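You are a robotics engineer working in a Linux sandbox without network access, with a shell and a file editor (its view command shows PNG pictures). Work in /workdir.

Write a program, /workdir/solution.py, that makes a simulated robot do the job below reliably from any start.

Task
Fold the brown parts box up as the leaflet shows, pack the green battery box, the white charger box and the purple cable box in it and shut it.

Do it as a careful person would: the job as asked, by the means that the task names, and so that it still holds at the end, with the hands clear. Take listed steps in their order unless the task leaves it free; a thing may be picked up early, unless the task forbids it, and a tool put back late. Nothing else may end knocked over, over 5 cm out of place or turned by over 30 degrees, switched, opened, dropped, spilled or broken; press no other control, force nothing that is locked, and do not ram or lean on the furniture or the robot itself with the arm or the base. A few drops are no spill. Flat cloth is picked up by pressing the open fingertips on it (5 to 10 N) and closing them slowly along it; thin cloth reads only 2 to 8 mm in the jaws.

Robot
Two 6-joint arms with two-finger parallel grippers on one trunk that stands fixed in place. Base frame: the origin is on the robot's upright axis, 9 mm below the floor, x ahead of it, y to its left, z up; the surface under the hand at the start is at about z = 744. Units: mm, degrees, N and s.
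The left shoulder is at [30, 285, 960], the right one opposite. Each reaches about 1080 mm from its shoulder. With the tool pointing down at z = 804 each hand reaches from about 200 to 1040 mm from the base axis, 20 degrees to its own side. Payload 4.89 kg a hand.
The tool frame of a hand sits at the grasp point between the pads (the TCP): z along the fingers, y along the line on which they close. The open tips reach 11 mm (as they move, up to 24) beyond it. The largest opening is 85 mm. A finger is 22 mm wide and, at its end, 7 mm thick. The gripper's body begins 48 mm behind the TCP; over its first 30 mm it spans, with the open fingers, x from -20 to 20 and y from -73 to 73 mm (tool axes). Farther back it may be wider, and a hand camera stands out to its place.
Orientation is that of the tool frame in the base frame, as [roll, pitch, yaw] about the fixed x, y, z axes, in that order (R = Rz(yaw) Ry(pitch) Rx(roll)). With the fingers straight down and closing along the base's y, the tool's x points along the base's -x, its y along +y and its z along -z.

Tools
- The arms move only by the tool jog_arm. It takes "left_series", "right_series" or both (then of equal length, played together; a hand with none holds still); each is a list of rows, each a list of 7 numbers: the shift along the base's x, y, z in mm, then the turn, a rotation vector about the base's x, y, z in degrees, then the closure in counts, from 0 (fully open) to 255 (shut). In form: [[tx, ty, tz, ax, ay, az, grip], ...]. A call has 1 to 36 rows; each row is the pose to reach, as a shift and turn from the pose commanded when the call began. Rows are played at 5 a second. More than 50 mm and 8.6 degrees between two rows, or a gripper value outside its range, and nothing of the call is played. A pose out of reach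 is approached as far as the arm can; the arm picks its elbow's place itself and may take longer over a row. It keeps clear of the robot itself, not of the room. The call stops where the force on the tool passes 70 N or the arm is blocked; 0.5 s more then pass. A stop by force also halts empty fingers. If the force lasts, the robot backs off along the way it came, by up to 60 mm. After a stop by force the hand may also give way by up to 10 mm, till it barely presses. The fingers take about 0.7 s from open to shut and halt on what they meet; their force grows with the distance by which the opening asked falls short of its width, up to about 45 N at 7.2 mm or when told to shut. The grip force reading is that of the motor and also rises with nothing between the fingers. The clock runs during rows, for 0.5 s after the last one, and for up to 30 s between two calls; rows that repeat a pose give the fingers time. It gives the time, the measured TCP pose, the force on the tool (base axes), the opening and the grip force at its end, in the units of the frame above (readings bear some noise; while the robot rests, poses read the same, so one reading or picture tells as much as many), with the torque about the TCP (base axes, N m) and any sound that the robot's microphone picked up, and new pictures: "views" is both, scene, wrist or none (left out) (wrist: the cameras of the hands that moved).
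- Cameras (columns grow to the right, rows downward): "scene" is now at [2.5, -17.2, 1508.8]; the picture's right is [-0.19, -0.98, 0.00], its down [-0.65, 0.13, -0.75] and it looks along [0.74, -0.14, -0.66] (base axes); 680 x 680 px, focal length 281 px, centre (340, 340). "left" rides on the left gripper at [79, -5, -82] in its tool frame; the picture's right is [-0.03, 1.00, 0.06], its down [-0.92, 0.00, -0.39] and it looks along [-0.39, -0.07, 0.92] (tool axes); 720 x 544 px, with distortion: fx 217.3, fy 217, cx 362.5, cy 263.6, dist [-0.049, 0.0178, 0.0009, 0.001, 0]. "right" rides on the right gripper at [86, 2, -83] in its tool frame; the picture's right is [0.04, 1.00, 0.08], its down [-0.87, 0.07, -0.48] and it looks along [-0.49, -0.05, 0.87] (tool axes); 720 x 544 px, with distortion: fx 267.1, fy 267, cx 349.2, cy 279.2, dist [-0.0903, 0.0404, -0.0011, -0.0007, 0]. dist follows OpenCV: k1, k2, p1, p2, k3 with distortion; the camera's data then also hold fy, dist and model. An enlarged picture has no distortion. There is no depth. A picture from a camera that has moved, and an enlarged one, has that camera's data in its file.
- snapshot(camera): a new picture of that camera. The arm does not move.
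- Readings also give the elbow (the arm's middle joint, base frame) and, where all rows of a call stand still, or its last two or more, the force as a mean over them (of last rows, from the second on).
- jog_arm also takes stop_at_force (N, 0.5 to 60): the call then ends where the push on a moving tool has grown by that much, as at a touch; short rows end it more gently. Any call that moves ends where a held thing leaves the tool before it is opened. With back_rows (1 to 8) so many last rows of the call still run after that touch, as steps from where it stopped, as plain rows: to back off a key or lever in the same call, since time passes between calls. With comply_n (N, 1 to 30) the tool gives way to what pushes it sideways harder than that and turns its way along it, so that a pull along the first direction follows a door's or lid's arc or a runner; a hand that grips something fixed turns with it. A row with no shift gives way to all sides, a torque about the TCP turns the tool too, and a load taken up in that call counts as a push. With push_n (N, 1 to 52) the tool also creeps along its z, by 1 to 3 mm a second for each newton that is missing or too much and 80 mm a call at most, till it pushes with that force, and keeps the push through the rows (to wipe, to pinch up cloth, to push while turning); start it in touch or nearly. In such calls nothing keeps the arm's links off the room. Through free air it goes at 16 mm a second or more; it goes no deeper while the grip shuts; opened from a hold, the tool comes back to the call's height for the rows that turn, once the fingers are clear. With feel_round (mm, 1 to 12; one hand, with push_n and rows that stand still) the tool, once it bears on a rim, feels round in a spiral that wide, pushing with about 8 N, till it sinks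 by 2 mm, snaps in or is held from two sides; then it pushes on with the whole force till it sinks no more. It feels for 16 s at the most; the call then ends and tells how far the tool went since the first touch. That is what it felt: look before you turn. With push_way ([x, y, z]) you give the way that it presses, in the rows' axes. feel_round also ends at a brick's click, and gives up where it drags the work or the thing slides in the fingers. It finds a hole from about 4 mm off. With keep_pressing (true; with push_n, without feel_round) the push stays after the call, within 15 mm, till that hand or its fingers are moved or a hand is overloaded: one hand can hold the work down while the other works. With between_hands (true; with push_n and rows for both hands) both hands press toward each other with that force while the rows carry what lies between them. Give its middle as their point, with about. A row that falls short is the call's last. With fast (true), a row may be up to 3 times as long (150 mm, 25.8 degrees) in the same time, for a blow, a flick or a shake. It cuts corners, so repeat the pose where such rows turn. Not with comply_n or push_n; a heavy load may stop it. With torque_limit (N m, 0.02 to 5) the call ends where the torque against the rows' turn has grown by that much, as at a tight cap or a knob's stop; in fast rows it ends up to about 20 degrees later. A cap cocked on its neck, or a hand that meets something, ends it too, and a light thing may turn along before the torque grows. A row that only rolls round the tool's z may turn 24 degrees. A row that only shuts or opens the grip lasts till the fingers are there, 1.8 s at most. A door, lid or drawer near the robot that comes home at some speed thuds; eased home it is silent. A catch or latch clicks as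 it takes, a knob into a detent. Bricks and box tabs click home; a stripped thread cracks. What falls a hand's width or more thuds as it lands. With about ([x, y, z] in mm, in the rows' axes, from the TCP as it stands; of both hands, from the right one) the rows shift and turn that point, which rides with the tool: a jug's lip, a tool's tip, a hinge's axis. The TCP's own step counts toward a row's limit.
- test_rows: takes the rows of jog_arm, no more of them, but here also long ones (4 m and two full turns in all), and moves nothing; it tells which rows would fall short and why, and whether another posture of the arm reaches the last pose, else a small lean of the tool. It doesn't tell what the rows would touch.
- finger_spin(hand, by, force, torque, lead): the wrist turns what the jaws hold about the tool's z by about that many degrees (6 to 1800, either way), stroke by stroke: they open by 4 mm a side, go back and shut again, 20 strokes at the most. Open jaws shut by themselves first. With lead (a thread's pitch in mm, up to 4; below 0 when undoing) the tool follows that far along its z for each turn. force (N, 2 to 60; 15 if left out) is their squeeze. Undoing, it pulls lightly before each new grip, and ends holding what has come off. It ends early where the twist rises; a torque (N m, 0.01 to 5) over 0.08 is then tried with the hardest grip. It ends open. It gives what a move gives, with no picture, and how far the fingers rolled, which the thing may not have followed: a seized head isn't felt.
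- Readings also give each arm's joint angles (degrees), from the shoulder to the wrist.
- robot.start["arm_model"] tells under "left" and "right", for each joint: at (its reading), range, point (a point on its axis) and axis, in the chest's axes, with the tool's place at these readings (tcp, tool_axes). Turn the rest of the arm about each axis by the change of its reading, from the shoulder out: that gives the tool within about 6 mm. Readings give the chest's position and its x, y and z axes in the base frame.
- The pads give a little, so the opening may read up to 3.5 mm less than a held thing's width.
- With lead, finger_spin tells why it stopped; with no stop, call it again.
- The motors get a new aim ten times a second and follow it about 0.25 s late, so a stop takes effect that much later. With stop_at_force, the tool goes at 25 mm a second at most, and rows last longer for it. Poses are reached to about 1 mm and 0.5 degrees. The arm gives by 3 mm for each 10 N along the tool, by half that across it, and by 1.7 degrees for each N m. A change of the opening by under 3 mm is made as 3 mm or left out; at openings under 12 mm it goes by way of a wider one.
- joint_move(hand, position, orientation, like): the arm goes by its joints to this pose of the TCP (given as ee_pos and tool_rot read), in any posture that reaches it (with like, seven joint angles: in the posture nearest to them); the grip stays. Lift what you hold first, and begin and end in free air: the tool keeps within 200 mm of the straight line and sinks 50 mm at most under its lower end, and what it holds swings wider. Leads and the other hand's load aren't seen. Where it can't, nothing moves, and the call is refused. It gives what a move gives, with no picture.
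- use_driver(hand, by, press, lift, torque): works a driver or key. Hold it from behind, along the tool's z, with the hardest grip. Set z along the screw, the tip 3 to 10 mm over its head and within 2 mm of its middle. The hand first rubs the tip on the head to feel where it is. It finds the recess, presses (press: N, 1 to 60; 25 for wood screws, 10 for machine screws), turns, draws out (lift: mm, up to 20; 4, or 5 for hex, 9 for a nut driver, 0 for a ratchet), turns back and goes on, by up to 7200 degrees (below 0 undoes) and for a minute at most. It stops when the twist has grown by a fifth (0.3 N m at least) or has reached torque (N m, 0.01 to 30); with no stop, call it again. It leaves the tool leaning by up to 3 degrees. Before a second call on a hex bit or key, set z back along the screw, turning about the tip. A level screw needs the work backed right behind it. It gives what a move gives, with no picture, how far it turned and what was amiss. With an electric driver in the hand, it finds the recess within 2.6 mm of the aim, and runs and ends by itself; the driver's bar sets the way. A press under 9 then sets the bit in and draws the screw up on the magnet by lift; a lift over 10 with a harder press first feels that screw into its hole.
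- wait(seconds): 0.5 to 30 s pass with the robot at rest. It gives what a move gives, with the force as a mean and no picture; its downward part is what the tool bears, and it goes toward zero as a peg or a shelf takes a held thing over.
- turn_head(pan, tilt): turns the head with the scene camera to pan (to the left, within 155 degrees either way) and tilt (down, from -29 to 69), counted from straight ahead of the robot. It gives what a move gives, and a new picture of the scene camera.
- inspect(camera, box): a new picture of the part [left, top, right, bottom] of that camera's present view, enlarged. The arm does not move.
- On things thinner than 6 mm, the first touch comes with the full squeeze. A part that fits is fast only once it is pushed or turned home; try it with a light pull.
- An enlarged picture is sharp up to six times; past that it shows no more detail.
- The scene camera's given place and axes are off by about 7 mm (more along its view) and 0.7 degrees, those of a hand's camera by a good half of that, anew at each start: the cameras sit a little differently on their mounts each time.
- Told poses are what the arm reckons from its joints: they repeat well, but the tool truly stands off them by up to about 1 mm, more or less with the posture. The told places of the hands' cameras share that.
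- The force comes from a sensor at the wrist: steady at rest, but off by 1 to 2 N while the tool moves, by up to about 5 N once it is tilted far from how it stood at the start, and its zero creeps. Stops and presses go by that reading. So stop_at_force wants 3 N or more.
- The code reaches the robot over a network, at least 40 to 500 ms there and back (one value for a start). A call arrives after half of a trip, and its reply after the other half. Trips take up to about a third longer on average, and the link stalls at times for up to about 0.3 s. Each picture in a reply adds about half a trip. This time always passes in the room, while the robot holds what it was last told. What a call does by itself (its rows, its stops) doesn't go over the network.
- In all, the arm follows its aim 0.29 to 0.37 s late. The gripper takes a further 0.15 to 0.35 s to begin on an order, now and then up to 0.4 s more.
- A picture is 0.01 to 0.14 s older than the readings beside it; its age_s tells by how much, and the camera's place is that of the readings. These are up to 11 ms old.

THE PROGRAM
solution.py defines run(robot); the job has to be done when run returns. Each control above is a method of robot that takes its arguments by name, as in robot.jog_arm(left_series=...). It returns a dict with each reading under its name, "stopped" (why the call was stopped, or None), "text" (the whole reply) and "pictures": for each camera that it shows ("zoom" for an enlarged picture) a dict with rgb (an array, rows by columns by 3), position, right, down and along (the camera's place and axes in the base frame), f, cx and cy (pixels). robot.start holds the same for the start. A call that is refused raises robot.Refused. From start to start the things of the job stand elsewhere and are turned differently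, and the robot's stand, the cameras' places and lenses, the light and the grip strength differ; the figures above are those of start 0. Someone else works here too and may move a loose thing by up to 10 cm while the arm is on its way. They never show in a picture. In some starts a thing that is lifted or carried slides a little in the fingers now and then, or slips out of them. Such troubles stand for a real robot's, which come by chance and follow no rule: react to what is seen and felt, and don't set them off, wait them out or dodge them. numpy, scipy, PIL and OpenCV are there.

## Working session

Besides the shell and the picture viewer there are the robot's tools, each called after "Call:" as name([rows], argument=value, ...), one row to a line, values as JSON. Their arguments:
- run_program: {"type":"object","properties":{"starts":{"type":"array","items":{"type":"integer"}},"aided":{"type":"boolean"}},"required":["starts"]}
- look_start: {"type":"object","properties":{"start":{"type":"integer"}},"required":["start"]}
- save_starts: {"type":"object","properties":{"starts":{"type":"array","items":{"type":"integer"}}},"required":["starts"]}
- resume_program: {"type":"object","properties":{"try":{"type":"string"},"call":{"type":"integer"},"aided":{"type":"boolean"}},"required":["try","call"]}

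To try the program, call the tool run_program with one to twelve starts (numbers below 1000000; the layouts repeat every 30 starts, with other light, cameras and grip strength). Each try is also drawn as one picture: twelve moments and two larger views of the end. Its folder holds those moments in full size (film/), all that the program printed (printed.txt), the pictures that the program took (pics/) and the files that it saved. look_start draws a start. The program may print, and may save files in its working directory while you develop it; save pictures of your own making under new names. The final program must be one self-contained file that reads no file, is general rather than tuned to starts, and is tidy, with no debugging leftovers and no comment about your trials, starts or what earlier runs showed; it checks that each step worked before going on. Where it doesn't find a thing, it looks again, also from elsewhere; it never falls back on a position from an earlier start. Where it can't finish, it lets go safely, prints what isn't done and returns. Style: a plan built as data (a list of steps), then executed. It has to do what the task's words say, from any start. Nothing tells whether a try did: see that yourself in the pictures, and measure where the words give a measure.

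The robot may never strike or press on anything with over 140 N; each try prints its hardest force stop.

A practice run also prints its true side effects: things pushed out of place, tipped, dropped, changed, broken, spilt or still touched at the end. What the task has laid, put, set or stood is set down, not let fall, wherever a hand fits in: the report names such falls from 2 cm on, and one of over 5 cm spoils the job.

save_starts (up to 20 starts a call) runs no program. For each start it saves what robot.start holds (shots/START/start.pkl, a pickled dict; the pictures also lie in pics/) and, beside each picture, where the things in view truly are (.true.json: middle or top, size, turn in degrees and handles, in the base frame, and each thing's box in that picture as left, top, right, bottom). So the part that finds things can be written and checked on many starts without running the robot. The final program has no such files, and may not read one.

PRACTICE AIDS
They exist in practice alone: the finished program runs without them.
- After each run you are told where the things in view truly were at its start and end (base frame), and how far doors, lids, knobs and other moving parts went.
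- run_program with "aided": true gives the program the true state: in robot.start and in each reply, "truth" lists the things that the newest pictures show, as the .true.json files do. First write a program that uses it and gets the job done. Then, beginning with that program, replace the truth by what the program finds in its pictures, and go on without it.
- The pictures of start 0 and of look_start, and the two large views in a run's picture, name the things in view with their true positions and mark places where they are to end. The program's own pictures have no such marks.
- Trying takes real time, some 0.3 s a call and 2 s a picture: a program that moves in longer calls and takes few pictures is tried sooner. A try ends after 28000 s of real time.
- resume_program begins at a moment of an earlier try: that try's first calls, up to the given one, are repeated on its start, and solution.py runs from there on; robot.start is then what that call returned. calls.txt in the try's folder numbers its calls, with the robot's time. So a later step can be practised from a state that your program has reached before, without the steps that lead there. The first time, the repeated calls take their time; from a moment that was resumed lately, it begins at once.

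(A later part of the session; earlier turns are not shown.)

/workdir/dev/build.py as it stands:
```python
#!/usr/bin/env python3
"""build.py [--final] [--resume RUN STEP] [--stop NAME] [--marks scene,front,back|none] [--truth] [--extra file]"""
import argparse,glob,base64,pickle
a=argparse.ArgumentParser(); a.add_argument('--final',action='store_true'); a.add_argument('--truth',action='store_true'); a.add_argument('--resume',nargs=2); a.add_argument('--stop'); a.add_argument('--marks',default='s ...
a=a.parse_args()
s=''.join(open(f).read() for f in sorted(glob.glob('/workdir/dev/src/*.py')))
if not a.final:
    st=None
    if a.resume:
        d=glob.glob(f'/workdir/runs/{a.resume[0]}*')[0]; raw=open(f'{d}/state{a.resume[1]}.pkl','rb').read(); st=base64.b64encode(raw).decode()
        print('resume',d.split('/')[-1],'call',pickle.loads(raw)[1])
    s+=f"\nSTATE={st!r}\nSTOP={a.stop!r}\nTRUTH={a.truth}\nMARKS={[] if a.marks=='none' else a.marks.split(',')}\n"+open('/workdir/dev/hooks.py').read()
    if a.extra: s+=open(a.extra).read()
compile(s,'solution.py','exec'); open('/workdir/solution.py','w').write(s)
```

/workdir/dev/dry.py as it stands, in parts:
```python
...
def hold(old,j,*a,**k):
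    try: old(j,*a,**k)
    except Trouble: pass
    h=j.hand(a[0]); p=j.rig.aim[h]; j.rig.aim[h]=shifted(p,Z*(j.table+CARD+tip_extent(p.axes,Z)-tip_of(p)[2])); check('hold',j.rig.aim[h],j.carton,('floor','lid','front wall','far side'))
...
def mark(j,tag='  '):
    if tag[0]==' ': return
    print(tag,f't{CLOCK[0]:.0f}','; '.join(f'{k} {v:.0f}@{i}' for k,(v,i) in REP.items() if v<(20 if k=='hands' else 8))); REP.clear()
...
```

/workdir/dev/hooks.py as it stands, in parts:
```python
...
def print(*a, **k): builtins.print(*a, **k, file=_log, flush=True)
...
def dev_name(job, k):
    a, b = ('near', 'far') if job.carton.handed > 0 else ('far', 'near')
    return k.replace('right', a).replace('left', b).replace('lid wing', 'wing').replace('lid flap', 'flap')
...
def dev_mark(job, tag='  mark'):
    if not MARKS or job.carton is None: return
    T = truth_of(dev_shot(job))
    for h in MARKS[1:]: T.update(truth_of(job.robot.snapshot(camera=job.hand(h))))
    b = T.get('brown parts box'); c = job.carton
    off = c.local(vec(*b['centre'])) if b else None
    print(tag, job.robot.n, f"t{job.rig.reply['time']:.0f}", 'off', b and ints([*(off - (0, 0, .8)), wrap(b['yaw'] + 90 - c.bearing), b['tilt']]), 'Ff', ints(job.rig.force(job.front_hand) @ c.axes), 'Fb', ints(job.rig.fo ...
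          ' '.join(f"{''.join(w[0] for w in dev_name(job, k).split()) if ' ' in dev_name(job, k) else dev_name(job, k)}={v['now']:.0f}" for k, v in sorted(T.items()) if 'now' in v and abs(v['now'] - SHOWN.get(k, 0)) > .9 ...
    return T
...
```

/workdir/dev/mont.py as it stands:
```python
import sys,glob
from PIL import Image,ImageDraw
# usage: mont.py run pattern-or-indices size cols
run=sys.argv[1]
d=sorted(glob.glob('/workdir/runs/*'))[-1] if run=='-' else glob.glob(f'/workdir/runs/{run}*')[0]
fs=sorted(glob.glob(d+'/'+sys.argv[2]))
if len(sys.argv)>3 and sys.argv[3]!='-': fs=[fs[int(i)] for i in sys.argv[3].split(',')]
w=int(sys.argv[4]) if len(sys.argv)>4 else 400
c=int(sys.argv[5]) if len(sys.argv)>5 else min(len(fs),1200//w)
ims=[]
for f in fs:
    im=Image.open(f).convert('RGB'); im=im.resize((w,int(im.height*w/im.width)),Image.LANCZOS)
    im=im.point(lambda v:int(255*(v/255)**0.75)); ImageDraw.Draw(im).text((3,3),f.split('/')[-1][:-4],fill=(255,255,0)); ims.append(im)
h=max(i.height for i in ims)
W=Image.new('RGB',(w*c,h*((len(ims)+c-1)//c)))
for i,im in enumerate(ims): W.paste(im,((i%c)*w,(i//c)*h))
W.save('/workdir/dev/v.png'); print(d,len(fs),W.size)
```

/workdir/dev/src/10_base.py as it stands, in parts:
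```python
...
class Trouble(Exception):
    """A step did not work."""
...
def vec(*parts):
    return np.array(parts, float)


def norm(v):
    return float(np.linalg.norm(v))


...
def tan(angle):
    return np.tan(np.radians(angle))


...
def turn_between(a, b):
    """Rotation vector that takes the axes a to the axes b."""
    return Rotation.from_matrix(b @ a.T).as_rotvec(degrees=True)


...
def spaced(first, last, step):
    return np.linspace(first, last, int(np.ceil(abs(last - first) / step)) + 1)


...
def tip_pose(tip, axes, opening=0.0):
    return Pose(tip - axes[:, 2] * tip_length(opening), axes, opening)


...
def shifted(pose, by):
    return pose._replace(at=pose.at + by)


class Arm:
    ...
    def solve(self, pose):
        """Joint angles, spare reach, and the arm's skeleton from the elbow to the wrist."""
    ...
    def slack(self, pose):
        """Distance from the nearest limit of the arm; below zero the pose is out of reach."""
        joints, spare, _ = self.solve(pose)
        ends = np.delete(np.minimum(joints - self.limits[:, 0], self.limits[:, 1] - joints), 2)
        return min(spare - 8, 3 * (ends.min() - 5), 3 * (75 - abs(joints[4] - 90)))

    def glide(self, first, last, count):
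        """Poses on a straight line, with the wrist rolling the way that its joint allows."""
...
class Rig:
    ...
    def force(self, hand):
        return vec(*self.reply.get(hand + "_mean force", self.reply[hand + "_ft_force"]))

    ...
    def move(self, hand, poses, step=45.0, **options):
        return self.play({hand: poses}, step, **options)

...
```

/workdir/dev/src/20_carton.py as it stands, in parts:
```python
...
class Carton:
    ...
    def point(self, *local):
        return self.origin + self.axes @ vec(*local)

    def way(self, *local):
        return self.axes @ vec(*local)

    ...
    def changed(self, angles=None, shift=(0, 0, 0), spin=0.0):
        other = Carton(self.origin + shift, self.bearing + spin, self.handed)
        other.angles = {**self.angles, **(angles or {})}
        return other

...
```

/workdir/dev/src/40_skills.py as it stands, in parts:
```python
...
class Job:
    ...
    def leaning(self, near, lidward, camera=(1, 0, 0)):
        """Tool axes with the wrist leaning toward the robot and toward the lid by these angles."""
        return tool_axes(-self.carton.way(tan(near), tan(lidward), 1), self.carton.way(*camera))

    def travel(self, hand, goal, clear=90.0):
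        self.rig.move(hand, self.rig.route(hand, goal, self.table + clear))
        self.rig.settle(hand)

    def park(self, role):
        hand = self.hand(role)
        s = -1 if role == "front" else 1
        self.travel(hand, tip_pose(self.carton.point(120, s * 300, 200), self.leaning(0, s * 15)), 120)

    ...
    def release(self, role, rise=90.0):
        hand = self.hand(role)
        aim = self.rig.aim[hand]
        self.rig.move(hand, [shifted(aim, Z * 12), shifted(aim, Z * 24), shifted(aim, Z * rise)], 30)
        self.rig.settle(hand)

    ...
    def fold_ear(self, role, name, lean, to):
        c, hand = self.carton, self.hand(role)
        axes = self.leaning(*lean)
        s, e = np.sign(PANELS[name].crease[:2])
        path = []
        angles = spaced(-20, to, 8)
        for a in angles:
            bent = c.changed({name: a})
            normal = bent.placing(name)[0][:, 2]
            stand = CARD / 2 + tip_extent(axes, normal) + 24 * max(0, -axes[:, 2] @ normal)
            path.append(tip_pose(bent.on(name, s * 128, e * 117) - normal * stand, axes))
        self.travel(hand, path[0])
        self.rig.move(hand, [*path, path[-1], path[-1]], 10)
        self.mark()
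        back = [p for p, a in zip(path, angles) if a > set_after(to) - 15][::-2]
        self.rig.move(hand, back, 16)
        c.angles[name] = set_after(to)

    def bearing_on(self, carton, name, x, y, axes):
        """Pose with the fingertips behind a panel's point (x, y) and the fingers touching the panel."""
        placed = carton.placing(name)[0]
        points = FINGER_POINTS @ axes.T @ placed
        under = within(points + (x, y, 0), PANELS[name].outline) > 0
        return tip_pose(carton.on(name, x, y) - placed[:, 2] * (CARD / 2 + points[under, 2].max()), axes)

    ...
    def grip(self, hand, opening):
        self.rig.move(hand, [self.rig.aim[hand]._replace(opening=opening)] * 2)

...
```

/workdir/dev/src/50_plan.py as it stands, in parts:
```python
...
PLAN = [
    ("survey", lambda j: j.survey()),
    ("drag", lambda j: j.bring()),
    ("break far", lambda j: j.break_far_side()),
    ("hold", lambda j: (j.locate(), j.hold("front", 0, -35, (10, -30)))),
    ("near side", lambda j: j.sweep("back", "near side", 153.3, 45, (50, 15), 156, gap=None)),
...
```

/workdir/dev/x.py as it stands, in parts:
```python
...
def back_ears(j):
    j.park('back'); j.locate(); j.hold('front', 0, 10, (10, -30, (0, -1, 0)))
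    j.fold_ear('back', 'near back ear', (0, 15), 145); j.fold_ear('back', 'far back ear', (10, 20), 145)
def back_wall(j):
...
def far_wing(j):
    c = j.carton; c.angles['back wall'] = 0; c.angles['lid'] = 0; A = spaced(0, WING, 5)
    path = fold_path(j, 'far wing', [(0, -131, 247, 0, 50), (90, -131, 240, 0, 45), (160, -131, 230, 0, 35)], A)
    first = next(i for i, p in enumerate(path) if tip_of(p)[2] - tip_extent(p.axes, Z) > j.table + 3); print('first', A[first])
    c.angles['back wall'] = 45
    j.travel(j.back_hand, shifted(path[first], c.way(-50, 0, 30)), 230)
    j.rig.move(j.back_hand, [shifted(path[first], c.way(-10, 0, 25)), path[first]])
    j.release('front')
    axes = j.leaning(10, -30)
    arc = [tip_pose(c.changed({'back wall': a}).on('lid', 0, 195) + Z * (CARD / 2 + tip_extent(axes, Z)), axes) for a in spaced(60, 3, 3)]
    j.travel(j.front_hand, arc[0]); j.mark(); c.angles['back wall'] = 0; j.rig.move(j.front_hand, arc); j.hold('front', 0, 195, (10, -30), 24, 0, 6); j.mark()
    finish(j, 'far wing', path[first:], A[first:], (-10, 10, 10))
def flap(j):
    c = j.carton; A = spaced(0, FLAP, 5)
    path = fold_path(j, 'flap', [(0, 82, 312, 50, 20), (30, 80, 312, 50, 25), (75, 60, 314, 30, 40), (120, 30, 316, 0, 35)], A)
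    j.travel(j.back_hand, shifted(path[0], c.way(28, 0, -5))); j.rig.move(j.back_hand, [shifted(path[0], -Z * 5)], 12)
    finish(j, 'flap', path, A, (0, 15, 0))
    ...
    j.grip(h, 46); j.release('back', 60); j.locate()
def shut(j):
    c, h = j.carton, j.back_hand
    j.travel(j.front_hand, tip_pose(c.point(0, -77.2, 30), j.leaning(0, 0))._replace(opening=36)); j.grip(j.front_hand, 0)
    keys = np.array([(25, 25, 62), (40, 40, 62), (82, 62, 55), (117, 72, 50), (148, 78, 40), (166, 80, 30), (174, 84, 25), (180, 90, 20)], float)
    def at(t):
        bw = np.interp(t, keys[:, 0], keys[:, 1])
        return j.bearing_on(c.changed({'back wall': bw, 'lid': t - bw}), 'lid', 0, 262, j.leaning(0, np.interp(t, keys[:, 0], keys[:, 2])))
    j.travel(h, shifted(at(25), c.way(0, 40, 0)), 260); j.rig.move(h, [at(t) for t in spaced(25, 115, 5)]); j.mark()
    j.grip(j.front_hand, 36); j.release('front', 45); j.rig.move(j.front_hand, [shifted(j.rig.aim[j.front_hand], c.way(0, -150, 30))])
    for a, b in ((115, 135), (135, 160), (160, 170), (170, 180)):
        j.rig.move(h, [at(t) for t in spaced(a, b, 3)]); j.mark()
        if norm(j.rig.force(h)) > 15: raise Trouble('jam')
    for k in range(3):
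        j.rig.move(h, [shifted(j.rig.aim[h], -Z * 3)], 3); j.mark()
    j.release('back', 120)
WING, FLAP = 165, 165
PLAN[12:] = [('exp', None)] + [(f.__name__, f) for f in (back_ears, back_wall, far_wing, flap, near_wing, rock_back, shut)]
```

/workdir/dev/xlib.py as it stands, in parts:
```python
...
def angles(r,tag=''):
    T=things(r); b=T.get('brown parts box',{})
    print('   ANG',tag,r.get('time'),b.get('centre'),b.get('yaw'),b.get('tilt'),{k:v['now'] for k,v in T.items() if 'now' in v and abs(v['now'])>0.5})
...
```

```bash
cd /workdir && dev/log
```

```text
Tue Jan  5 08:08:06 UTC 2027
runs/018_start0
  mark 151 t285 off 0,0,0,0,0 Ff 3,0,22 Fb 0,0,0 w0.0 fw=90 iw=91 fbe=-11 fw=1 fs=89 nbe=144 ns=89 wt=88
  mark 155 t297 off 0,0,0,0,0 Ff 2,0,22 Fb 1,0,0 w0.0 fbe=142 nbe=78
[13 back_ears] 157 t300 off 0,0,0,0,0 Ff 2,0,22 Fb 0,-1,1 w0.0 fbe=77
  mark 161 t312 off -1,-4,0,-2,0 Ff 5,-10,53 Fb 9,21,-19 w0.0 bw=76 fw=82 iw=58 fbe=88 fs=85 nbe=88 nfe=89 ns=85 wt=46
[14 back_wall] 163 t316 off -1,-5,0,-3,0 Ff -2,0,3 Fb -1,2,1 w0.0 bw=24 fw=52 fbe=77 fs=82 lid=-2 nbe=78 nfe=81 ns=82 wt=48
first 50.0
  mark 169 t333 off -1,-5,0,-3,0 Ff -2,1,1 Fb -1,0,1 w0.0 
  mark 175 t345 off 0,0,28,-2,20 Ff 3,-3,24 Fb -3,0,1 w0.0 bw=20 fw=28 lid=0
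  mark 177 t352 off 0,0,28,-2,20 Ff 3,-3,24 Fb -1,0,2 w0.0 fw=156
[15 far_wing] 179 t356 off 0,0,28,-2,20 Ff 3,-3,24 Fb 0,-1,1 w0.0 fw=85
   NOTE 183 stops so far 1, the hardest at 77 N
   NOTE 183 stopped in row 11 (right hand) the force on the tool passed its limit at 77 N (the readings are from after the stop); the commanded pose is now the measured one
   STOP 183 stopped in row 11 (right hand): the force on the tool passed its limit at 77 N (the readings are from after the stop); the commanded pose is now the measured one
Trouble('a move of the right hand fell short: stopped in row 11 (right hand): the force on the tool passed its limit at 77 N (the readings are from after the stop); the commanded pose is now the measured one')
FAIL 184 t367 off 0,0,28,-2,20 Ff 0,0,5 Fb 5,0,2 w0.0 flap=6
```

```bash
cd /workdir && ls runs/018_start0/pics/*.png | wc -l; python3 dev/mont.py 018 'pics/*zoom.png' 3,4,5,7,8,10 520 3
```

```text
12
/workdir/runs/018_start0 6 (1560, 1040)
```

View /workdir/dev/v.png

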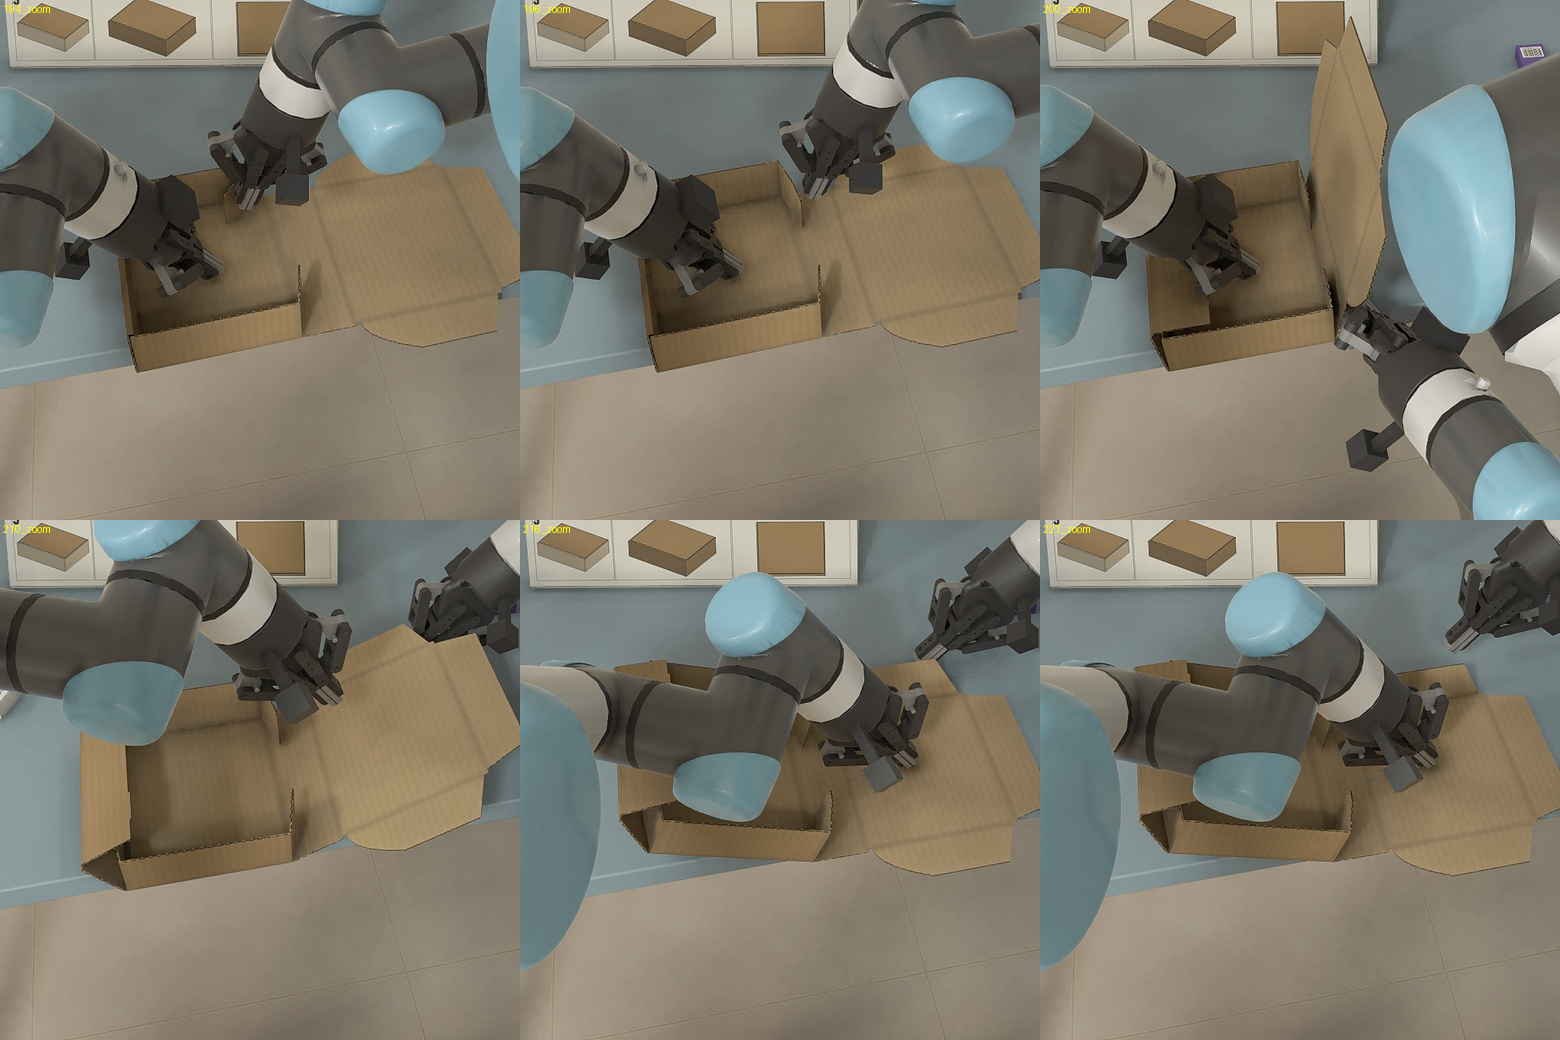

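```bash
cd /workdir
python3 - <<'E'
p='/workdir/dev/x.py'; s=open(p).read()
s=s.replace("j.park('back'); j.locate(); j.hold(","""j.park('back'); j.locate(); c = j.carton
    j.travel(j.front_hand, tip_pose(c.point(0, -77.2, 20), j.leaning(0, 0))._replace(opening=36)); j.grip(j.front_hand, 0)
    c.origin[:2] = 662, 50; c.bearing = -88
    j.rig.move(j.front_hand, [tip_pose(c.point(0, -77.2, 20), j.leaning(0, 0))], 10); j.grip(j.front_hand, 36); j.release('front', 60); j.mark()
    j.hold(""")
s=s.replace("(0, 15), 145)","(-5, 15), 170)").replace("(10, 20), 145)","(8, 20), 170)")
s=s.replace("[(0, 82, 312, 50, 20), (30, 80, 312, 50, 25)","[(0, 78, 312, 50, 20), (30, 76, 312, 50, 25)")
s=s.replace("WING, FLAP = 165, 165","WING, FLAP = 170, 170")
open(p,'w').write(s)
p='/workdir/dev/src/40_skills.py'; s=open(p).read()
s=s.replace("s * 128, e * 117","s * 119, e * 117").replace("24 * max(0, -axes","33 * max(0, -axes")
open(p,'w').write(s)
p='/workdir/dev/hooks.py'; s=open(p).read()
s=s.replace("''.join(w[0] for w in dev_name(job, k).split())","''.join(w[0] + 'g' * (w == 'wing') for w in dev_name(job, k).split())")
open(p,'w').write(s)
E
python3 dev/build.py --truth --resume 016 12 --extra dev/x.py && python3 dev/dry.py | sed -n 1p
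```

```text
resume 016_start0 call 143
[13 back_ears] t43 hands 6@71,47,19; F table 2@
```

Call:
resume_program(try="016_start0", call=143, aided=true)

```text
start 0: the program ran to its end; ended at 331 s after 28 calls; force stops 0; side effects: order is still touched; picture: runs/019_start0/film.png
truly, at the start (base frame, mm): brown parts box middle [780.0, -43.0, 745.0], turned -168.0 degrees; green battery box middle [773.0, -473.0, 753.0], turned 139.0 degrees; brown parts box inside top [780.0, -44.0, 746.0], turned -168.0 degrees; white charger box middle [879.0, 243.0, 756.0], turned -28.0 degrees; purple cable box middle [957.0, -370.0, 754.0], turned 86.0 degrees; brown parts box right front ear middle [634.0, 35.0, 745.0], turned to -0.0 degrees (shut 90.0, open 0.0); brown parts box inner wall middle [746.0, 116.0, 745.0], turned to -0.0 degrees (shut 90.0, open 0.0); brown parts box wall top middle [752.0, 89.0, 745.0], turned to -0.0 degrees (shut 90.0, open 0.0); brown parts box right lid wing middle [708.0, -274.0, 745.0], turned to 0.0 degrees (shut 90.0, open 0.0); brown parts box front wall middle [758.0, 61.0, 745.0], turned to -0.0 degrees (shut 90.0, open 0.0); brown parts box right side middle [655.0, -69.0, 745.0], turned to 0.0 degrees (shut 90.0, open 0.0); brown parts box lid flap middle [843.0, -342.0, 745.0], turned to 0.0 degrees (shut 90.0, open 0.0); brown parts box right back ear middle [677.0, -172.0, 745.0], turned to 0.0 degrees (shut 90.0, open 0.0); brown parts box lid middle [823.0, -246.0, 745.0], turned to 0.0 degrees (shut 90.0, open 0.0)
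truly, at the end (base frame, mm): brown parts box middle [662.0, 49.0, 745.0], turned -178.0 degrees; green battery box middle [773.0, -473.0, 753.0], turned 139.0 degrees; brown parts box inside top [662.0, 48.0, 746.0], turned -178.0 degrees; purple cable box middle [957.0, -370.0, 754.0], turned 86.0 degrees; brown parts box inner wall middle [659.0, 124.0, 772.0], turned to 90.8 degrees (shut 90.0, open 0.0); brown parts box front wall middle [659.0, 129.0, 771.0], turned to 89.5 degrees (shut 90.0, open 0.0); brown parts box wall top middle [659.0, 127.0, 797.0], turned to 88.4 degrees (shut 90.0, open 0.0); brown parts box right side middle [561.0, 46.0, 771.0], turned to 89.1 degrees (shut 90.0, open 0.0); brown parts box left side middle [763.0, 53.0, 771.0], turned to 89.1 degrees (shut 90.0, open 0.0); brown parts box right back ear middle [591.0, -29.0, 771.0], turned to 92.7 degrees (shut 90.0, open 0.0); brown parts box back wall middle [666.0, -53.0, 758.0], turned to 30.6 degrees (shut 90.0, open 0.0); brown parts box left back ear middle [738.0, -24.0, 771.0], turned to 92.5 degrees (shut 90.0, open 0.0); brown parts box right lid wing middle [551.0, -149.0, 810.0], turned to 0.1 degrees (shut 90.0, open 0.0); brown parts box lid middle [669.0, -142.0, 808.0], turned to -2.0 degrees (shut 90.0, open 0.0); brown parts box left lid wing middle [787.0, -140.0, 810.0], turned to 1.3 degrees (shut 90.0, open 0.0); brown parts box lid flap middle [672.0, -228.0, 855.0], turned to 0.1 degrees (shut 90.0, open 0.0)
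truly, parts that move: brown parts box right front ear turns from 90 (shut) to 0 (open) degrees: -0 at the start, -0 to -0 on the way, -0 at the end; brown parts box inner wall turns from 90 (shut) to 0 (open) degrees: -0 at the start, -0 to 91.8 on the way, 90.8 at the end; brown parts box wall top turns from 90 (shut) to 0 (open) degrees: -0 at the start, -0 to 88.8 on the way, 88.4 at the end; brown parts box right lid wing turns from 90 (shut) to 0 (open) degrees: 0 at the start, 0 to 0.1 on the way, 0.1 at the end; brown parts box front wall turns from 90 (shut) to 0 (open) degrees: -0 at the start, -0 to 89.6 on the way, 89.5 at the end; brown parts box right side turns from 90 (shut) to 0 (open) degrees: 0 at the start, 0 to 89.2 on the way, 89.1 at the end; brown parts box lid flap turns from 90 (shut) to 0 (open) degrees: 0 at the start, 0 to 0.1 on the way, 0.1 at the end; brown parts box right back ear turns from 90 (shut) to 0 (open) degrees: 0 at the start, -5.8 to 168.9 on the way, 92.7 at the end
```

```bash
cd /workdir && dev/log
```

```text
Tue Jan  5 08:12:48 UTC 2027
runs/019_start0
  mark 151 t279 off 1,0,0,0,0 Ff 0,0,0 Fb 0,0,0 w36.0 fw=90 iw=91 fbe=-11 fs=89 nbe=-6 ns=89 wt=88
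  mark 157 t297 off 0,1,0,0,0 Ff 3,0,22 Fb 0,0,0 w0.0 fwg=1 nbe=169
  mark 161 t309 off 0,1,0,0,0 Ff 0,1,22 Fb 0,-1,0 w0.0 fbe=169 nbe=93
[13 back_ears] 163 t312 off 0,1,0,0,0 Ff 0,1,22 Fb 0,0,0 w0.0 fbe=93
  mark 167 t324 off 0,1,0,0,0 Ff 0,1,22 Fb 0,3,0 w0.0 bw=90
[14 back_wall] 169 t328 off 0,1,0,0,0 Ff 1,0,22 Fb -1,1,0 w0.0 bw=31 lid=-2
first 50.0
   NOTE 170 right hand out of reach, approached as far as the arm can row 1 (row 1: the arm would meet the robot's body; short by 35.0 mm and 0.0 degrees)
Trouble('a move of the right hand fell short: out of reach')
FAIL 171 t330 off 0,1,0,0,0 Ff 0,1,22 Fb -1,1,0 w0.0 
```

```bash
cd /workdir && python3 - <<'E'
p='/workdir/dev/x.py'; s=open(p).read()
s=s.replace("    c.angles['back wall'] = 45\n","    c.angles['back wall'] = 35\n    print(j.rig.arms[j.back_hand].solve(shifted(j.rig.aim[j.back_hand], Z * 170))[2]); j.travel(j.back_hand, tip_pose(c.point(190, 150, 60), j.leaning(25, 20)), 0)\n")
open(p,'w').write(s)
E
python3 dev/build.py --truth --resume 019 14 --extra dev/x.py && python3 dev/dry.py
```

```text
resume 019_start0 call 169
first 50.0
[[ 250.8 -255.4 1302.5]
 [ 293.3 -218.8  914.5]
 [ 205.8 -117.2  914.5]
 [ 236.1  -91.1 1006.2]]
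[15 far_wing] t35 push/far wing 2@0; F table -4@; F travel/lid 7@0,195,12
[16 flap] t51 push/lid 5@170
[17 near_wing] t67 push/lid 6@170; push/flap 5@170
[18 rock_back] t86 
[19 shut] t119 push/flap 0@0
```

Call:
resume_program(try="019_start0", call=169, aided=true)

```text
start 0: the program ran to its end; ended at 331 s after 2 calls; force stops 0; side effects: order is still touched; picture: runs/020_start0/film.png
truly, at the start (base frame, mm): brown parts box middle [780.0, -43.0, 745.0], turned -168.0 degrees; green battery box middle [773.0, -473.0, 753.0], turned 139.0 degrees; brown parts box inside top [780.0, -44.0, 746.0], turned -168.0 degrees; white charger box middle [879.0, 243.0, 756.0], turned -28.0 degrees; purple cable box middle [957.0, -370.0, 754.0], turned 86.0 degrees; brown parts box right front ear middle [634.0, 35.0, 745.0], turned to -0.0 degrees (shut 90.0, open 0.0); brown parts box inner wall middle [746.0, 116.0, 745.0], turned to -0.0 degrees (shut 90.0, open 0.0); brown parts box wall top middle [752.0, 89.0, 745.0], turned to -0.0 degrees (shut 90.0, open 0.0); brown parts box right lid wing middle [708.0, -274.0, 745.0], turned to 0.0 degrees (shut 90.0, open 0.0); brown parts box front wall middle [758.0, 61.0, 745.0], turned to -0.0 degrees (shut 90.0, open 0.0); brown parts box right side middle [655.0, -69.0, 745.0], turned to 0.0 degrees (shut 90.0, open 0.0); brown parts box lid flap middle [843.0, -342.0, 745.0], turned to 0.0 degrees (shut 90.0, open 0.0); brown parts box right back ear middle [677.0, -172.0, 745.0], turned to 0.0 degrees (shut 90.0, open 0.0); brown parts box lid middle [823.0, -246.0, 745.0], turned to 0.0 degrees (shut 90.0, open 0.0)
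truly, at the end (base frame, mm): brown parts box middle [662.0, 49.0, 745.0], turned -178.0 degrees; green battery box middle [773.0, -473.0, 753.0], turned 139.0 degrees; brown parts box inside top [662.0, 48.0, 746.0], turned -178.0 degrees; purple cable box middle [957.0, -370.0, 754.0], turned 86.0 degrees; brown parts box inner wall middle [659.0, 124.0, 772.0], turned to 90.8 degrees (shut 90.0, open 0.0); brown parts box front wall middle [659.0, 129.0, 771.0], turned to 89.5 degrees (shut 90.0, open 0.0); brown parts box wall top middle [659.0, 127.0, 797.0], turned to 88.4 degrees (shut 90.0, open 0.0); brown parts box right side middle [561.0, 46.0, 771.0], turned to 89.1 degrees (shut 90.0, open 0.0); brown parts box left side middle [763.0, 53.0, 771.0], turned to 89.1 degrees (shut 90.0, open 0.0); brown parts box right back ear middle [591.0, -29.0, 771.0], turned to 92.7 degrees (shut 90.0, open 0.0); brown parts box back wall middle [666.0, -53.0, 758.0], turned to 30.6 degrees (shut 90.0, open 0.0); brown parts box left back ear middle [738.0, -24.0, 771.0], turned to 92.5 degrees (shut 90.0, open 0.0); brown parts box right lid wing middle [551.0, -149.0, 810.0], turned to 0.1 degrees (shut 90.0, open 0.0); brown parts box lid middle [669.0, -142.0, 808.0], turned to -2.0 degrees (shut 90.0, open 0.0); brown parts box left lid wing middle [787.0, -140.0, 810.0], turned to 1.3 degrees (shut 90.0, open 0.0); brown parts box lid flap middle [672.0, -228.0, 855.0], turned to 0.1 degrees (shut 90.0, open 0.0)
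truly, parts that move: brown parts box right front ear turns from 90 (shut) to 0 (open) degrees: -0 at the start, -0 to -0 on the way, -0 at the end; brown parts box inner wall turns from 90 (shut) to 0 (open) degrees: -0 at the start, -0 to 91.8 on the way, 90.8 at the end; brown parts box wall top turns from 90 (shut) to 0 (open) degrees: -0 at the start, -0 to 88.8 on the way, 88.4 at the end; brown parts box right lid wing turns from 90 (shut) to 0 (open) degrees: 0 at the start, 0 to 0.1 on the way, 0.1 at the end; brown parts box front wall turns from 90 (shut) to 0 (open) degrees: -0 at the start, -0 to 89.6 on the way, 89.5 at the end; brown parts box right side turns from 90 (shut) to 0 (open) degrees: 0 at the start, 0 to 89.2 on the way, 89.1 at the end; brown parts box lid flap turns from 90 (shut) to 0 (open) degrees: 0 at the start, 0 to 0.1 on the way, 0.1 at the end; brown parts box right back ear turns from 90 (shut) to 0 (open) degrees: 0 at the start, -5.8 to 168.9 on the way, 92.7 at the end
```

```bash
cd /workdir && dev/log
```

```text
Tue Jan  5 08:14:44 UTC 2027
runs/020_start0
first 50.0
[[ 250.8 -255.4 1302.5]
 [ 293.3 -218.8  914.5]
 [ 205.8 -117.2  914.5]
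 [ 236.1  -91.1 1006.2]]
   NOTE 170 right hand out of reach, approached as far as the arm can row 2 (row 2: the arm would meet the robot's body; short by 11.0 mm and 6.0 degrees)
Trouble('a move of the right hand fell short: out of reach')
FAIL 171 t330 off 0,1,0,0,0 Ff 0,1,22 Fb -1,1,0 w0.0 bw=31 fw=90 iw=91 fbe=92 fwg=1 fs=89 lid=-2 nbe=93 ns=89 wt=88
```

```bash
cd /workdir && python3 - <<'E'
p='/workdir/dev/x.py'; s=open(p).read()
s=s.replace("print(j.rig.arms[j.back_hand].solve(shifted(j.rig.aim[j.back_hand], Z * 170))[2]); j.travel(j.back_hand, tip_pose(c.point(190, 150, 60), j.leaning(25, 20)), 0)",
"j.rig.move(j.back_hand, [shifted(j.rig.aim[j.back_hand], c.way(-45, 0, 0))]); j.travel(j.back_hand, tip_pose(c.point(170, 110, 30), j.leaning(25, 20)), 0)")
s+='''
def body(j):
    rng = np.random.default_rng(0); out = []
    j.park('front'); j.park('back')
    h = 'right'; arm = j.rig.arms[h]; o = j.rig.aim[h]
    while len(out) < 260:
        p = tip_pose(vec(rng.uniform(300, 620), rng.uniform(-650, 250), rng.uniform(740, 1000)), j.leaning(rng.uniform(0, 72), rng.uniform(-10, 45)))
        sk = arm.solve(p)[2]
        if arm.slack(p) < 0 or sk[1:, 0].min() > 290 or sk[1:, 0].min() < 100: continue
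        rows = [[*(q.at - o.at).tolist(), *turn_between(o.axes, q.axes).tolist(), 255] for q in arm.glide(o, p, 3)]
        r = j.robot._r.test_rows(right_series=rows); out.append((tuple(p), sk, arm.solve(p)[0], r['text']))
    pickle.dump(out, open('body.pkl', 'wb'))
PLAN.append(('body', body))
'''
open(p,'w').write(s)
E
python3 dev/build.py --truth --resume 019 14 --extra dev/x.py && python3 dev/dry.py 2>&1 | sed -n 2p
```

```text
resume 019_start0 call 169
[15 far_wing] t36 push/far wing 2@0; F table -4@; F travel/lid 7@0,195,12
```

Call:
resume_program(try="019_start0", call=169, aided=true)

```text
start 0: the program ran to its end; ended at 604 s after 329 calls; force stops 0; side effects: none; picture: runs/021_start0/film.png
truly, at the start (base frame, mm): brown parts box middle [780.0, -43.0, 745.0], turned -168.0 degrees; green battery box middle [773.0, -473.0, 753.0], turned 139.0 degrees; brown parts box inside top [780.0, -44.0, 746.0], turned -168.0 degrees; white charger box middle [879.0, 243.0, 756.0], turned -28.0 degrees; purple cable box middle [957.0, -370.0, 754.0], turned 86.0 degrees; brown parts box right front ear middle [634.0, 35.0, 745.0], turned to -0.0 degrees (shut 90.0, open 0.0); brown parts box inner wall middle [746.0, 116.0, 745.0], turned to -0.0 degrees (shut 90.0, open 0.0); brown parts box wall top middle [752.0, 89.0, 745.0], turned to -0.0 degrees (shut 90.0, open 0.0); brown parts box right lid wing middle [708.0, -274.0, 745.0], turned to 0.0 degrees (shut 90.0, open 0.0); brown parts box front wall middle [758.0, 61.0, 745.0], turned to -0.0 degrees (shut 90.0, open 0.0); brown parts box right side middle [655.0, -69.0, 745.0], turned to 0.0 degrees (shut 90.0, open 0.0); brown parts box lid flap middle [843.0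, -342.0, 745.0], turned to 0.0 degrees (shut 90.0, open 0.0); brown parts box right back ear middle [677.0, -172.0, 745.0], turned to 0.0 degrees (shut 90.0, open 0.0); brown parts box lid middle [823.0, -246.0, 745.0], turned to 0.0 degrees (shut 90.0, open 0.0)
truly, at the end (base frame, mm): brown parts box middle [730.0, 293.0, 745.0], turned -178.0 degrees; green battery box middle [773.0, -473.0, 753.0], turned 139.0 degrees; brown parts box inside top [730.0, 292.0, 746.0], turned -178.0 degrees; white charger box middle [879.0, 243.0, 756.0], turned -28.0 degrees; brown parts box right side middle [629.0, 290.0, 771.0], turned to 89.1 degrees (shut 90.0, open 0.0); brown parts box wall top middle [728.0, 370.0, 797.0], turned to 87.8 degrees (shut 90.0, open 0.0); brown parts box inner wall middle [728.0, 367.0, 772.0], turned to 91.4 degrees (shut 90.0, open 0.0); brown parts box front wall middle [727.0, 373.0, 771.0], turned to 89.5 degrees (shut 90.0, open 0.0); brown parts box right back ear middle [659.0, 214.0, 771.0], turned to 91.8 degrees (shut 90.0, open 0.0); brown parts box right lid wing middle [638.0, 110.0, 833.0], turned to 88.7 degrees (shut 90.0, open 0.0); brown parts box back wall middle [733.0, 191.0, 759.0], turned to 31.0 degrees (shut 90.0, open 0.0); brown parts box left side middle [831.0, 296.0, 771.0], turned to 89.1 degrees (shut 90.0, open 0.0); brown parts box left back ear middle [806.0, 219.0, 771.0], turned to 91.4 degrees (shut 90.0, open 0.0); brown parts box lid middle [736.0, 105.0, 814.0], turned to 2.2 degrees (shut 90.0, open 0.0); brown parts box lid flap middle [738.0, 55.0, 873.0], turned to 93.6 degrees (shut 90.0, open 0.0); brown parts box left lid wing middle [832.0, 116.0, 833.0], turned to 94.2 degrees (shut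 90.0, open 0.0)
truly, parts that move: brown parts box right front ear turns from 90 (shut) to 0 (open) degrees: -0 at the start, -0 to 89.6 on the way, 89.6 at the end; brown parts box inner wall turns from 90 (shut) to 0 (open) degrees: -0 at the start, -0 to 91.8 on the way, 91.4 at the end; brown parts box wall top turns from 90 (shut) to 0 (open) degrees: -0 at the start, -0 to 88.7 on the way, 87.8 at the end; brown parts box right lid wing turns from 90 (shut) to 0 (open) degrees: 0 at the start, 0 to 159.9 on the way, 88.7 at the end; brown parts box front wall turns from 90 (shut) to 0 (open) degrees: -0 at the start, -0 to 89.6 on the way, 89.5 at the end; brown parts box right side turns from 90 (shut) to 0 (open) degrees: 0 at the start, 0 to 89.1 on the way, 89.1 at the end; brown parts box lid flap turns from 90 (shut) to 0 (open) degrees: 0 at the start, 0 to 166.7 on the way, 93.6 at the end; brown parts box right back ear turns from 90 (shut) to 0 (open) degrees: 0 at the start, 0 to 92.7 on the way, 91.8 at the end
```

```bash
cd /workdir && dev/log
```

```text
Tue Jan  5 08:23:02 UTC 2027
runs/021_start0
first 50.0
  mark 176 t346 off 0,0,0,0,0 Ff -2,1,0 Fb 0,0,1 w0.0 bw=30 fw=90 iw=91 fbe=92 fwg=1 fs=89 lid=-2 nbe=93 ns=89 wt=88
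  mark 182 t358 off 5,7,36,2,27 Ff 1,-4,28 Fb -2,1,0 w0.0 bw=27 fwg=51 lid=0
  mark 184 t366 off 5,7,36,3,27 Ff 1,-3,28 Fb 0,-1,2 w0.0 fwg=168
[15 far_wing] 186 t370 off 5,7,36,3,27 Ff 1,-3,28 Fb 0,-1,1 w0.0 fwg=94
  mark 191 t385 off 7,8,36,4,27 Ff -4,-1,26 Fb 0,0,2 w0.0 flap=167
[16 flap] 193 t389 off 7,8,36,4,27 Ff -4,-1,26 Fb 0,-1,1 w0.0 flap=94
  mark 198 t405 off 7,8,36,4,27 Ff -4,-1,26 Fb 0,-1,3 w0.0 nwg=160
[17 near_wing] 200 t408 off 7,8,36,4,27 Ff -4,-1,26 Fb -1,0,1 w0.0 nwg=90
  mark 202 t412 off 8,8,36,4,26 Ff -2,1,0 Fb -1,0,1 w0.0 
  mark 207 t430 off -75,5,2,-2,1 Ff -1,0,0 Fb 0,0,0 w0.0 bw=45 fbe=92 nwg=89
[18 rock_back] 211 t434 off 0,0,0,0,0 Ff -1,0,0 Fb 0,-1,-1 w0.0 bw=31
  mark 216 t451 off -1,1,0,0,0 Ff 0,0,0 Fb 0,0,2 w6.3 bw=90 iw=92 lid=18
  mark 221 t460 off -3,-158,0,0,0 Ff 0,0,0 Fb 0,0,1 w36.4 bw=36 lid=3 flap=98
  mark 223 t464 off 0,-209,8,0,6 Ff 0,0,0 Fb 0,0,2 w36.4 bw=31 flap=117 nbe=92
  mark 225 t467 off 2,-234,17,1,12 Ff 0,0,0 Fb 0,0,1 w36.4 flap=114
  mark 227 t469 off 3,-242,22,1,16 Ff 0,0,-1 Fb 0,0,1 w36.4 flap=95
  mark 229 t471 off 3,-241,23,1,16 Ff 0,0,0 Fb 0,-1,1 w36.4 
  mark 231 t474 off 3,-241,23,1,17 Ff 0,1,0 Fb 0,-1,1 w36.4 
  mark 233 t476 off 3,-241,24,1,18 Ff 0,1,-1 Fb 0,-1,1 w36.4 
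[19 shut] 235 t479 off 3,-245,0,1,0 Ff 0,1,0 Fb 0,-1,0 w36.4 lid=2 flap=94
[20 body] 238 t485 off 3,-245,0,1,0 Ff -1,1,0 Fb 0,-1,1 w0.0 
```

```bash
cd /workdir
python3 - <<'E'
p='/workdir/dev/x.py'; s=open(p).read()
s=s.replace("PLAN.append(('body', body))","")
a=s.index("def shut"); b=s.index("WING, FLAP =")
s=s[:a]+'''def shut(j):
    c, h = j.carton, j.back_hand
    axes = j.leaning(0, -22, (0, -1, 0)); horn = tip_pose(c.point(0, -71, 53.7 + 9 * tan(22)) + axes[:, 0] * 11, axes)
    j.travel(j.front_hand, shifted(horn, Z * 10)); j.rig.move(j.front_hand, [shifted(horn, -Z * 7)], 5); j.mark()
    keys = np.array([(20, 20, 62), (40, 40, 62), (82, 75, 55), (117, 88, 50), (148, 88, 40), (166, 86, 30), (174, 86, 25), (180, 90, 20)], float)
    def at(t):
        bw = np.interp(t, keys[:, 0], keys[:, 1])
        return j.bearing_on(c.changed({'back wall': bw, 'lid': t - bw}), 'lid', 0, 255, j.leaning(0, np.interp(t, keys[:, 0], keys[:, 2])))
    j.travel(h, shifted(at(20), c.way(0, 50, 0)), 200); j.rig.move(h, [at(t) for t in spaced(20, 90, 5)]); j.mark()
    for a, b in ((90, 115), (115, 135), (135, 160), (160, 171), (171, 180)):
        if a == 171: j.release('front', 45); j.rig.move(j.front_hand, [shifted(j.rig.aim[j.front_hand], c.way(0, -50, 30))]); j.mark()
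        j.rig.move(h, [at(t) for t in spaced(a, b, 3)]); j.mark()
        if norm(j.rig.force(h)) > 15: raise Trouble('jam')
    for k in range(4):
        j.rig.move(h, [shifted(j.rig.aim[h], -Z * 3)], 3); j.mark()
    j.release('back', 120)
'''+s[b:]
open(p,'w').write(s)
E
python3 dev/build.py --truth --resume 021 18 --extra dev/x.py && python3 dev/dry.py 2>&1
```

```text
resume 021_start0 call 211
[19 shut] t35 hands 19@0,-81,70; push/flap 0@0
```

Call:
resume_program(try="021_start0", call=211, aided=true)

```text
start 0: the program ran to its end; ended at 483 s after 29 calls; force stops 0; side effects: none; picture: runs/022_start0/film.png
truly, at the start (base frame, mm): brown parts box middle [780.0, -43.0, 745.0], turned -168.0 degrees; green battery box middle [773.0, -473.0, 753.0], turned 139.0 degrees; brown parts box inside top [780.0, -44.0, 746.0], turned -168.0 degrees; white charger box middle [879.0, 243.0, 756.0], turned -28.0 degrees; purple cable box middle [957.0, -370.0, 754.0], turned 86.0 degrees; brown parts box right front ear middle [634.0, 35.0, 745.0], turned to -0.0 degrees (shut 90.0, open 0.0); brown parts box inner wall middle [746.0, 116.0, 745.0], turned to -0.0 degrees (shut 90.0, open 0.0); brown parts box wall top middle [752.0, 89.0, 745.0], turned to -0.0 degrees (shut 90.0, open 0.0); brown parts box right lid wing middle [708.0, -274.0, 745.0], turned to 0.0 degrees (shut 90.0, open 0.0); brown parts box front wall middle [758.0, 61.0, 745.0], turned to -0.0 degrees (shut 90.0, open 0.0); brown parts box right side middle [655.0, -69.0, 745.0], turned to 0.0 degrees (shut 90.0, open 0.0); brown parts box lid flap middle [843.0, -342.0, 745.0], turned to 0.0 degrees (shut 90.0, open 0.0); brown parts box right back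 ear middle [677.0, -172.0, 745.0], turned to 0.0 degrees (shut 90.0, open 0.0); brown parts box lid middle [823.0, -246.0, 745.0], turned to 0.0 degrees (shut 90.0, open 0.0)
truly, at the end (base frame, mm): brown parts box middle [738.0, 47.0, 745.0], turned -179.0 degrees; white charger box middle [879.0, 243.0, 756.0], turned -28.0 degrees; purple cable box middle [957.0, -370.0, 754.0], turned 86.0 degrees; brown parts box lid flap middle [738.0, 99.0, 864.0], turned to 94.1 degrees (shut 90.0, open 0.0); brown parts box lid middle [739.0, 25.0, 840.0], turned to 61.4 degrees (shut 90.0, open 0.0); brown parts box wall top middle [737.0, 125.0, 797.0], turned to 88.4 degrees (shut 90.0, open 0.0); brown parts box front wall middle [737.0, 127.0, 771.0], turned to 89.5 degrees (shut 90.0, open 0.0); brown parts box inner wall middle [737.0, 122.0, 772.0], turned to 90.8 degrees (shut 90.0, open 0.0); brown parts box left lid wing middle [834.0, 41.0, 825.0], turned to 94.2 degrees (shut 90.0, open 0.0); brown parts box right front ear middle [665.0, 124.0, 771.0], turned to 89.6 degrees (shut 90.0, open 0.0); brown parts box right lid wing middle [641.0, 38.0, 825.0], turned to 88.7 degrees (shut 90.0, open 0.0); brown parts box left side middle [840.0, 49.0, 771.0], turned to 89.4 degrees (shut 90.0, open 0.0); brown parts box right side middle [637.0, 46.0, 771.0], turned to 89.4 degrees (shut 90.0, open 0.0); brown parts box back wall middle [740.0, -35.0, 771.0], turned to 84.2 degrees (shut 90.0, open 0.0); brown parts box left back ear middle [813.0, -29.0, 771.0], turned to 89.3 degrees (shut 90.0, open 0.0); brown parts box right back ear middle [666.0, -31.0, 771.0], turned to 89.3 degrees (shut 90.0, open 0.0)
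truly, parts that move: brown parts box right front ear turns from 90 (shut) to 0 (open) degrees: -0 at the start, -0 to 89.6 on the way, 89.6 at the end; brown parts box inner wall turns from 90 (shut) to 0 (open) degrees: -0 at the start, -0 to 90.8 on the way, 90.8 at the end; brown parts box wall top turns from 90 (shut) to 0 (open) degrees: -0 at the start, -0 to 88.4 on the way, 88.4 at the end; brown parts box right lid wing turns from 90 (shut) to 0 (open) degrees: 0 at the start, 0 to 159.9 on the way, 88.7 at the end; brown parts box front wall turns from 90 (shut) to 0 (open) degrees: -0 at the start, -0 to 89.5 on the way, 89.5 at the end; brown parts box right side turns from 90 (shut) to 0 (open) degrees: 0 at the start, 0 to 89.4 on the way, 89.4 at the end; brown parts box lid flap turns from 90 (shut) to 0 (open) degrees: 0 at the start, 0 to 166.7 on the way, 94.1 at the end; brown parts box right back ear turns from 90 (shut) to 0 (open) degrees: 0 at the start, 0 to 92.7 on the way, 89.3 at the end
```

```bash
cd /workdir && dev/log
```

```text
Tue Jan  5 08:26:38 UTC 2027
runs/022_start0
  mark 214 t442 off 0,0,0,0,0 Ff 3,0,15 Fb 0,-1,-1 w0.0 bw=31 fw=90 iw=91 fbe=92 fs=89 flap=94 nbe=92 nwg=89 ns=89 wt=88
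  mark 217 t452 off -1,0,0,0,0 Ff 2,0,15 Fb 0,1,1 w0.0 bw=82 fwg=94 lid=5
  mark 219 t456 off -1,0,1,0,0 Ff 2,-1,15 Fb 0,1,1 w0.0 bw=90 lid=22
  mark 221 t459 off -1,0,0,0,0 Ff 1,0,15 Fb 0,1,2 w0.0 lid=43
  mark 223 t463 off -1,0,0,0,0 Ff 0,0,15 Fb -1,0,2 w0.0 lid=68 flap=97
  mark 225 t466 off -1,0,0,0,0 Ff 0,1,14 Fb -1,0,2 w0.0 lid=79 flap=102
  mark 228 t469 off -1,1,0,0,0 Ff -2,1,0 Fb -1,0,1 w0.0 flap=97
  mark 230 t472 off -1,1,0,0,0 Ff -2,1,0 Fb 0,0,0 w0.0 lid=89 flap=94
  mark 232 t474 off -1,1,0,0,0 Ff -2,1,0 Fb -1,0,1 w0.0 lid=90
  mark 234 t476 off -1,1,0,0,0 Ff -2,1,0 Fb 0,0,1 w0.0 lid=92
  mark 236 t478 off -1,1,0,0,0 Ff -2,1,0 Fb 1,0,6 w0.0 
  mark 238 t480 off -1,1,0,0,0 Ff -2,1,0 Fb 2,1,10 w0.0 
[19 shut] 240 t483 off -1,1,0,0,0 Ff -2,1,0 Fb 0,-1,0 w0.0 bw=84 fbe=89 lid=61
```

```bash
cd /workdir && python3 dev/mont.py 022 'pics/*zoom.png' 0,2,4,5,10,12 520 3
```

```text
/workdir/runs/022_start0 6 (1560, 1040)
```

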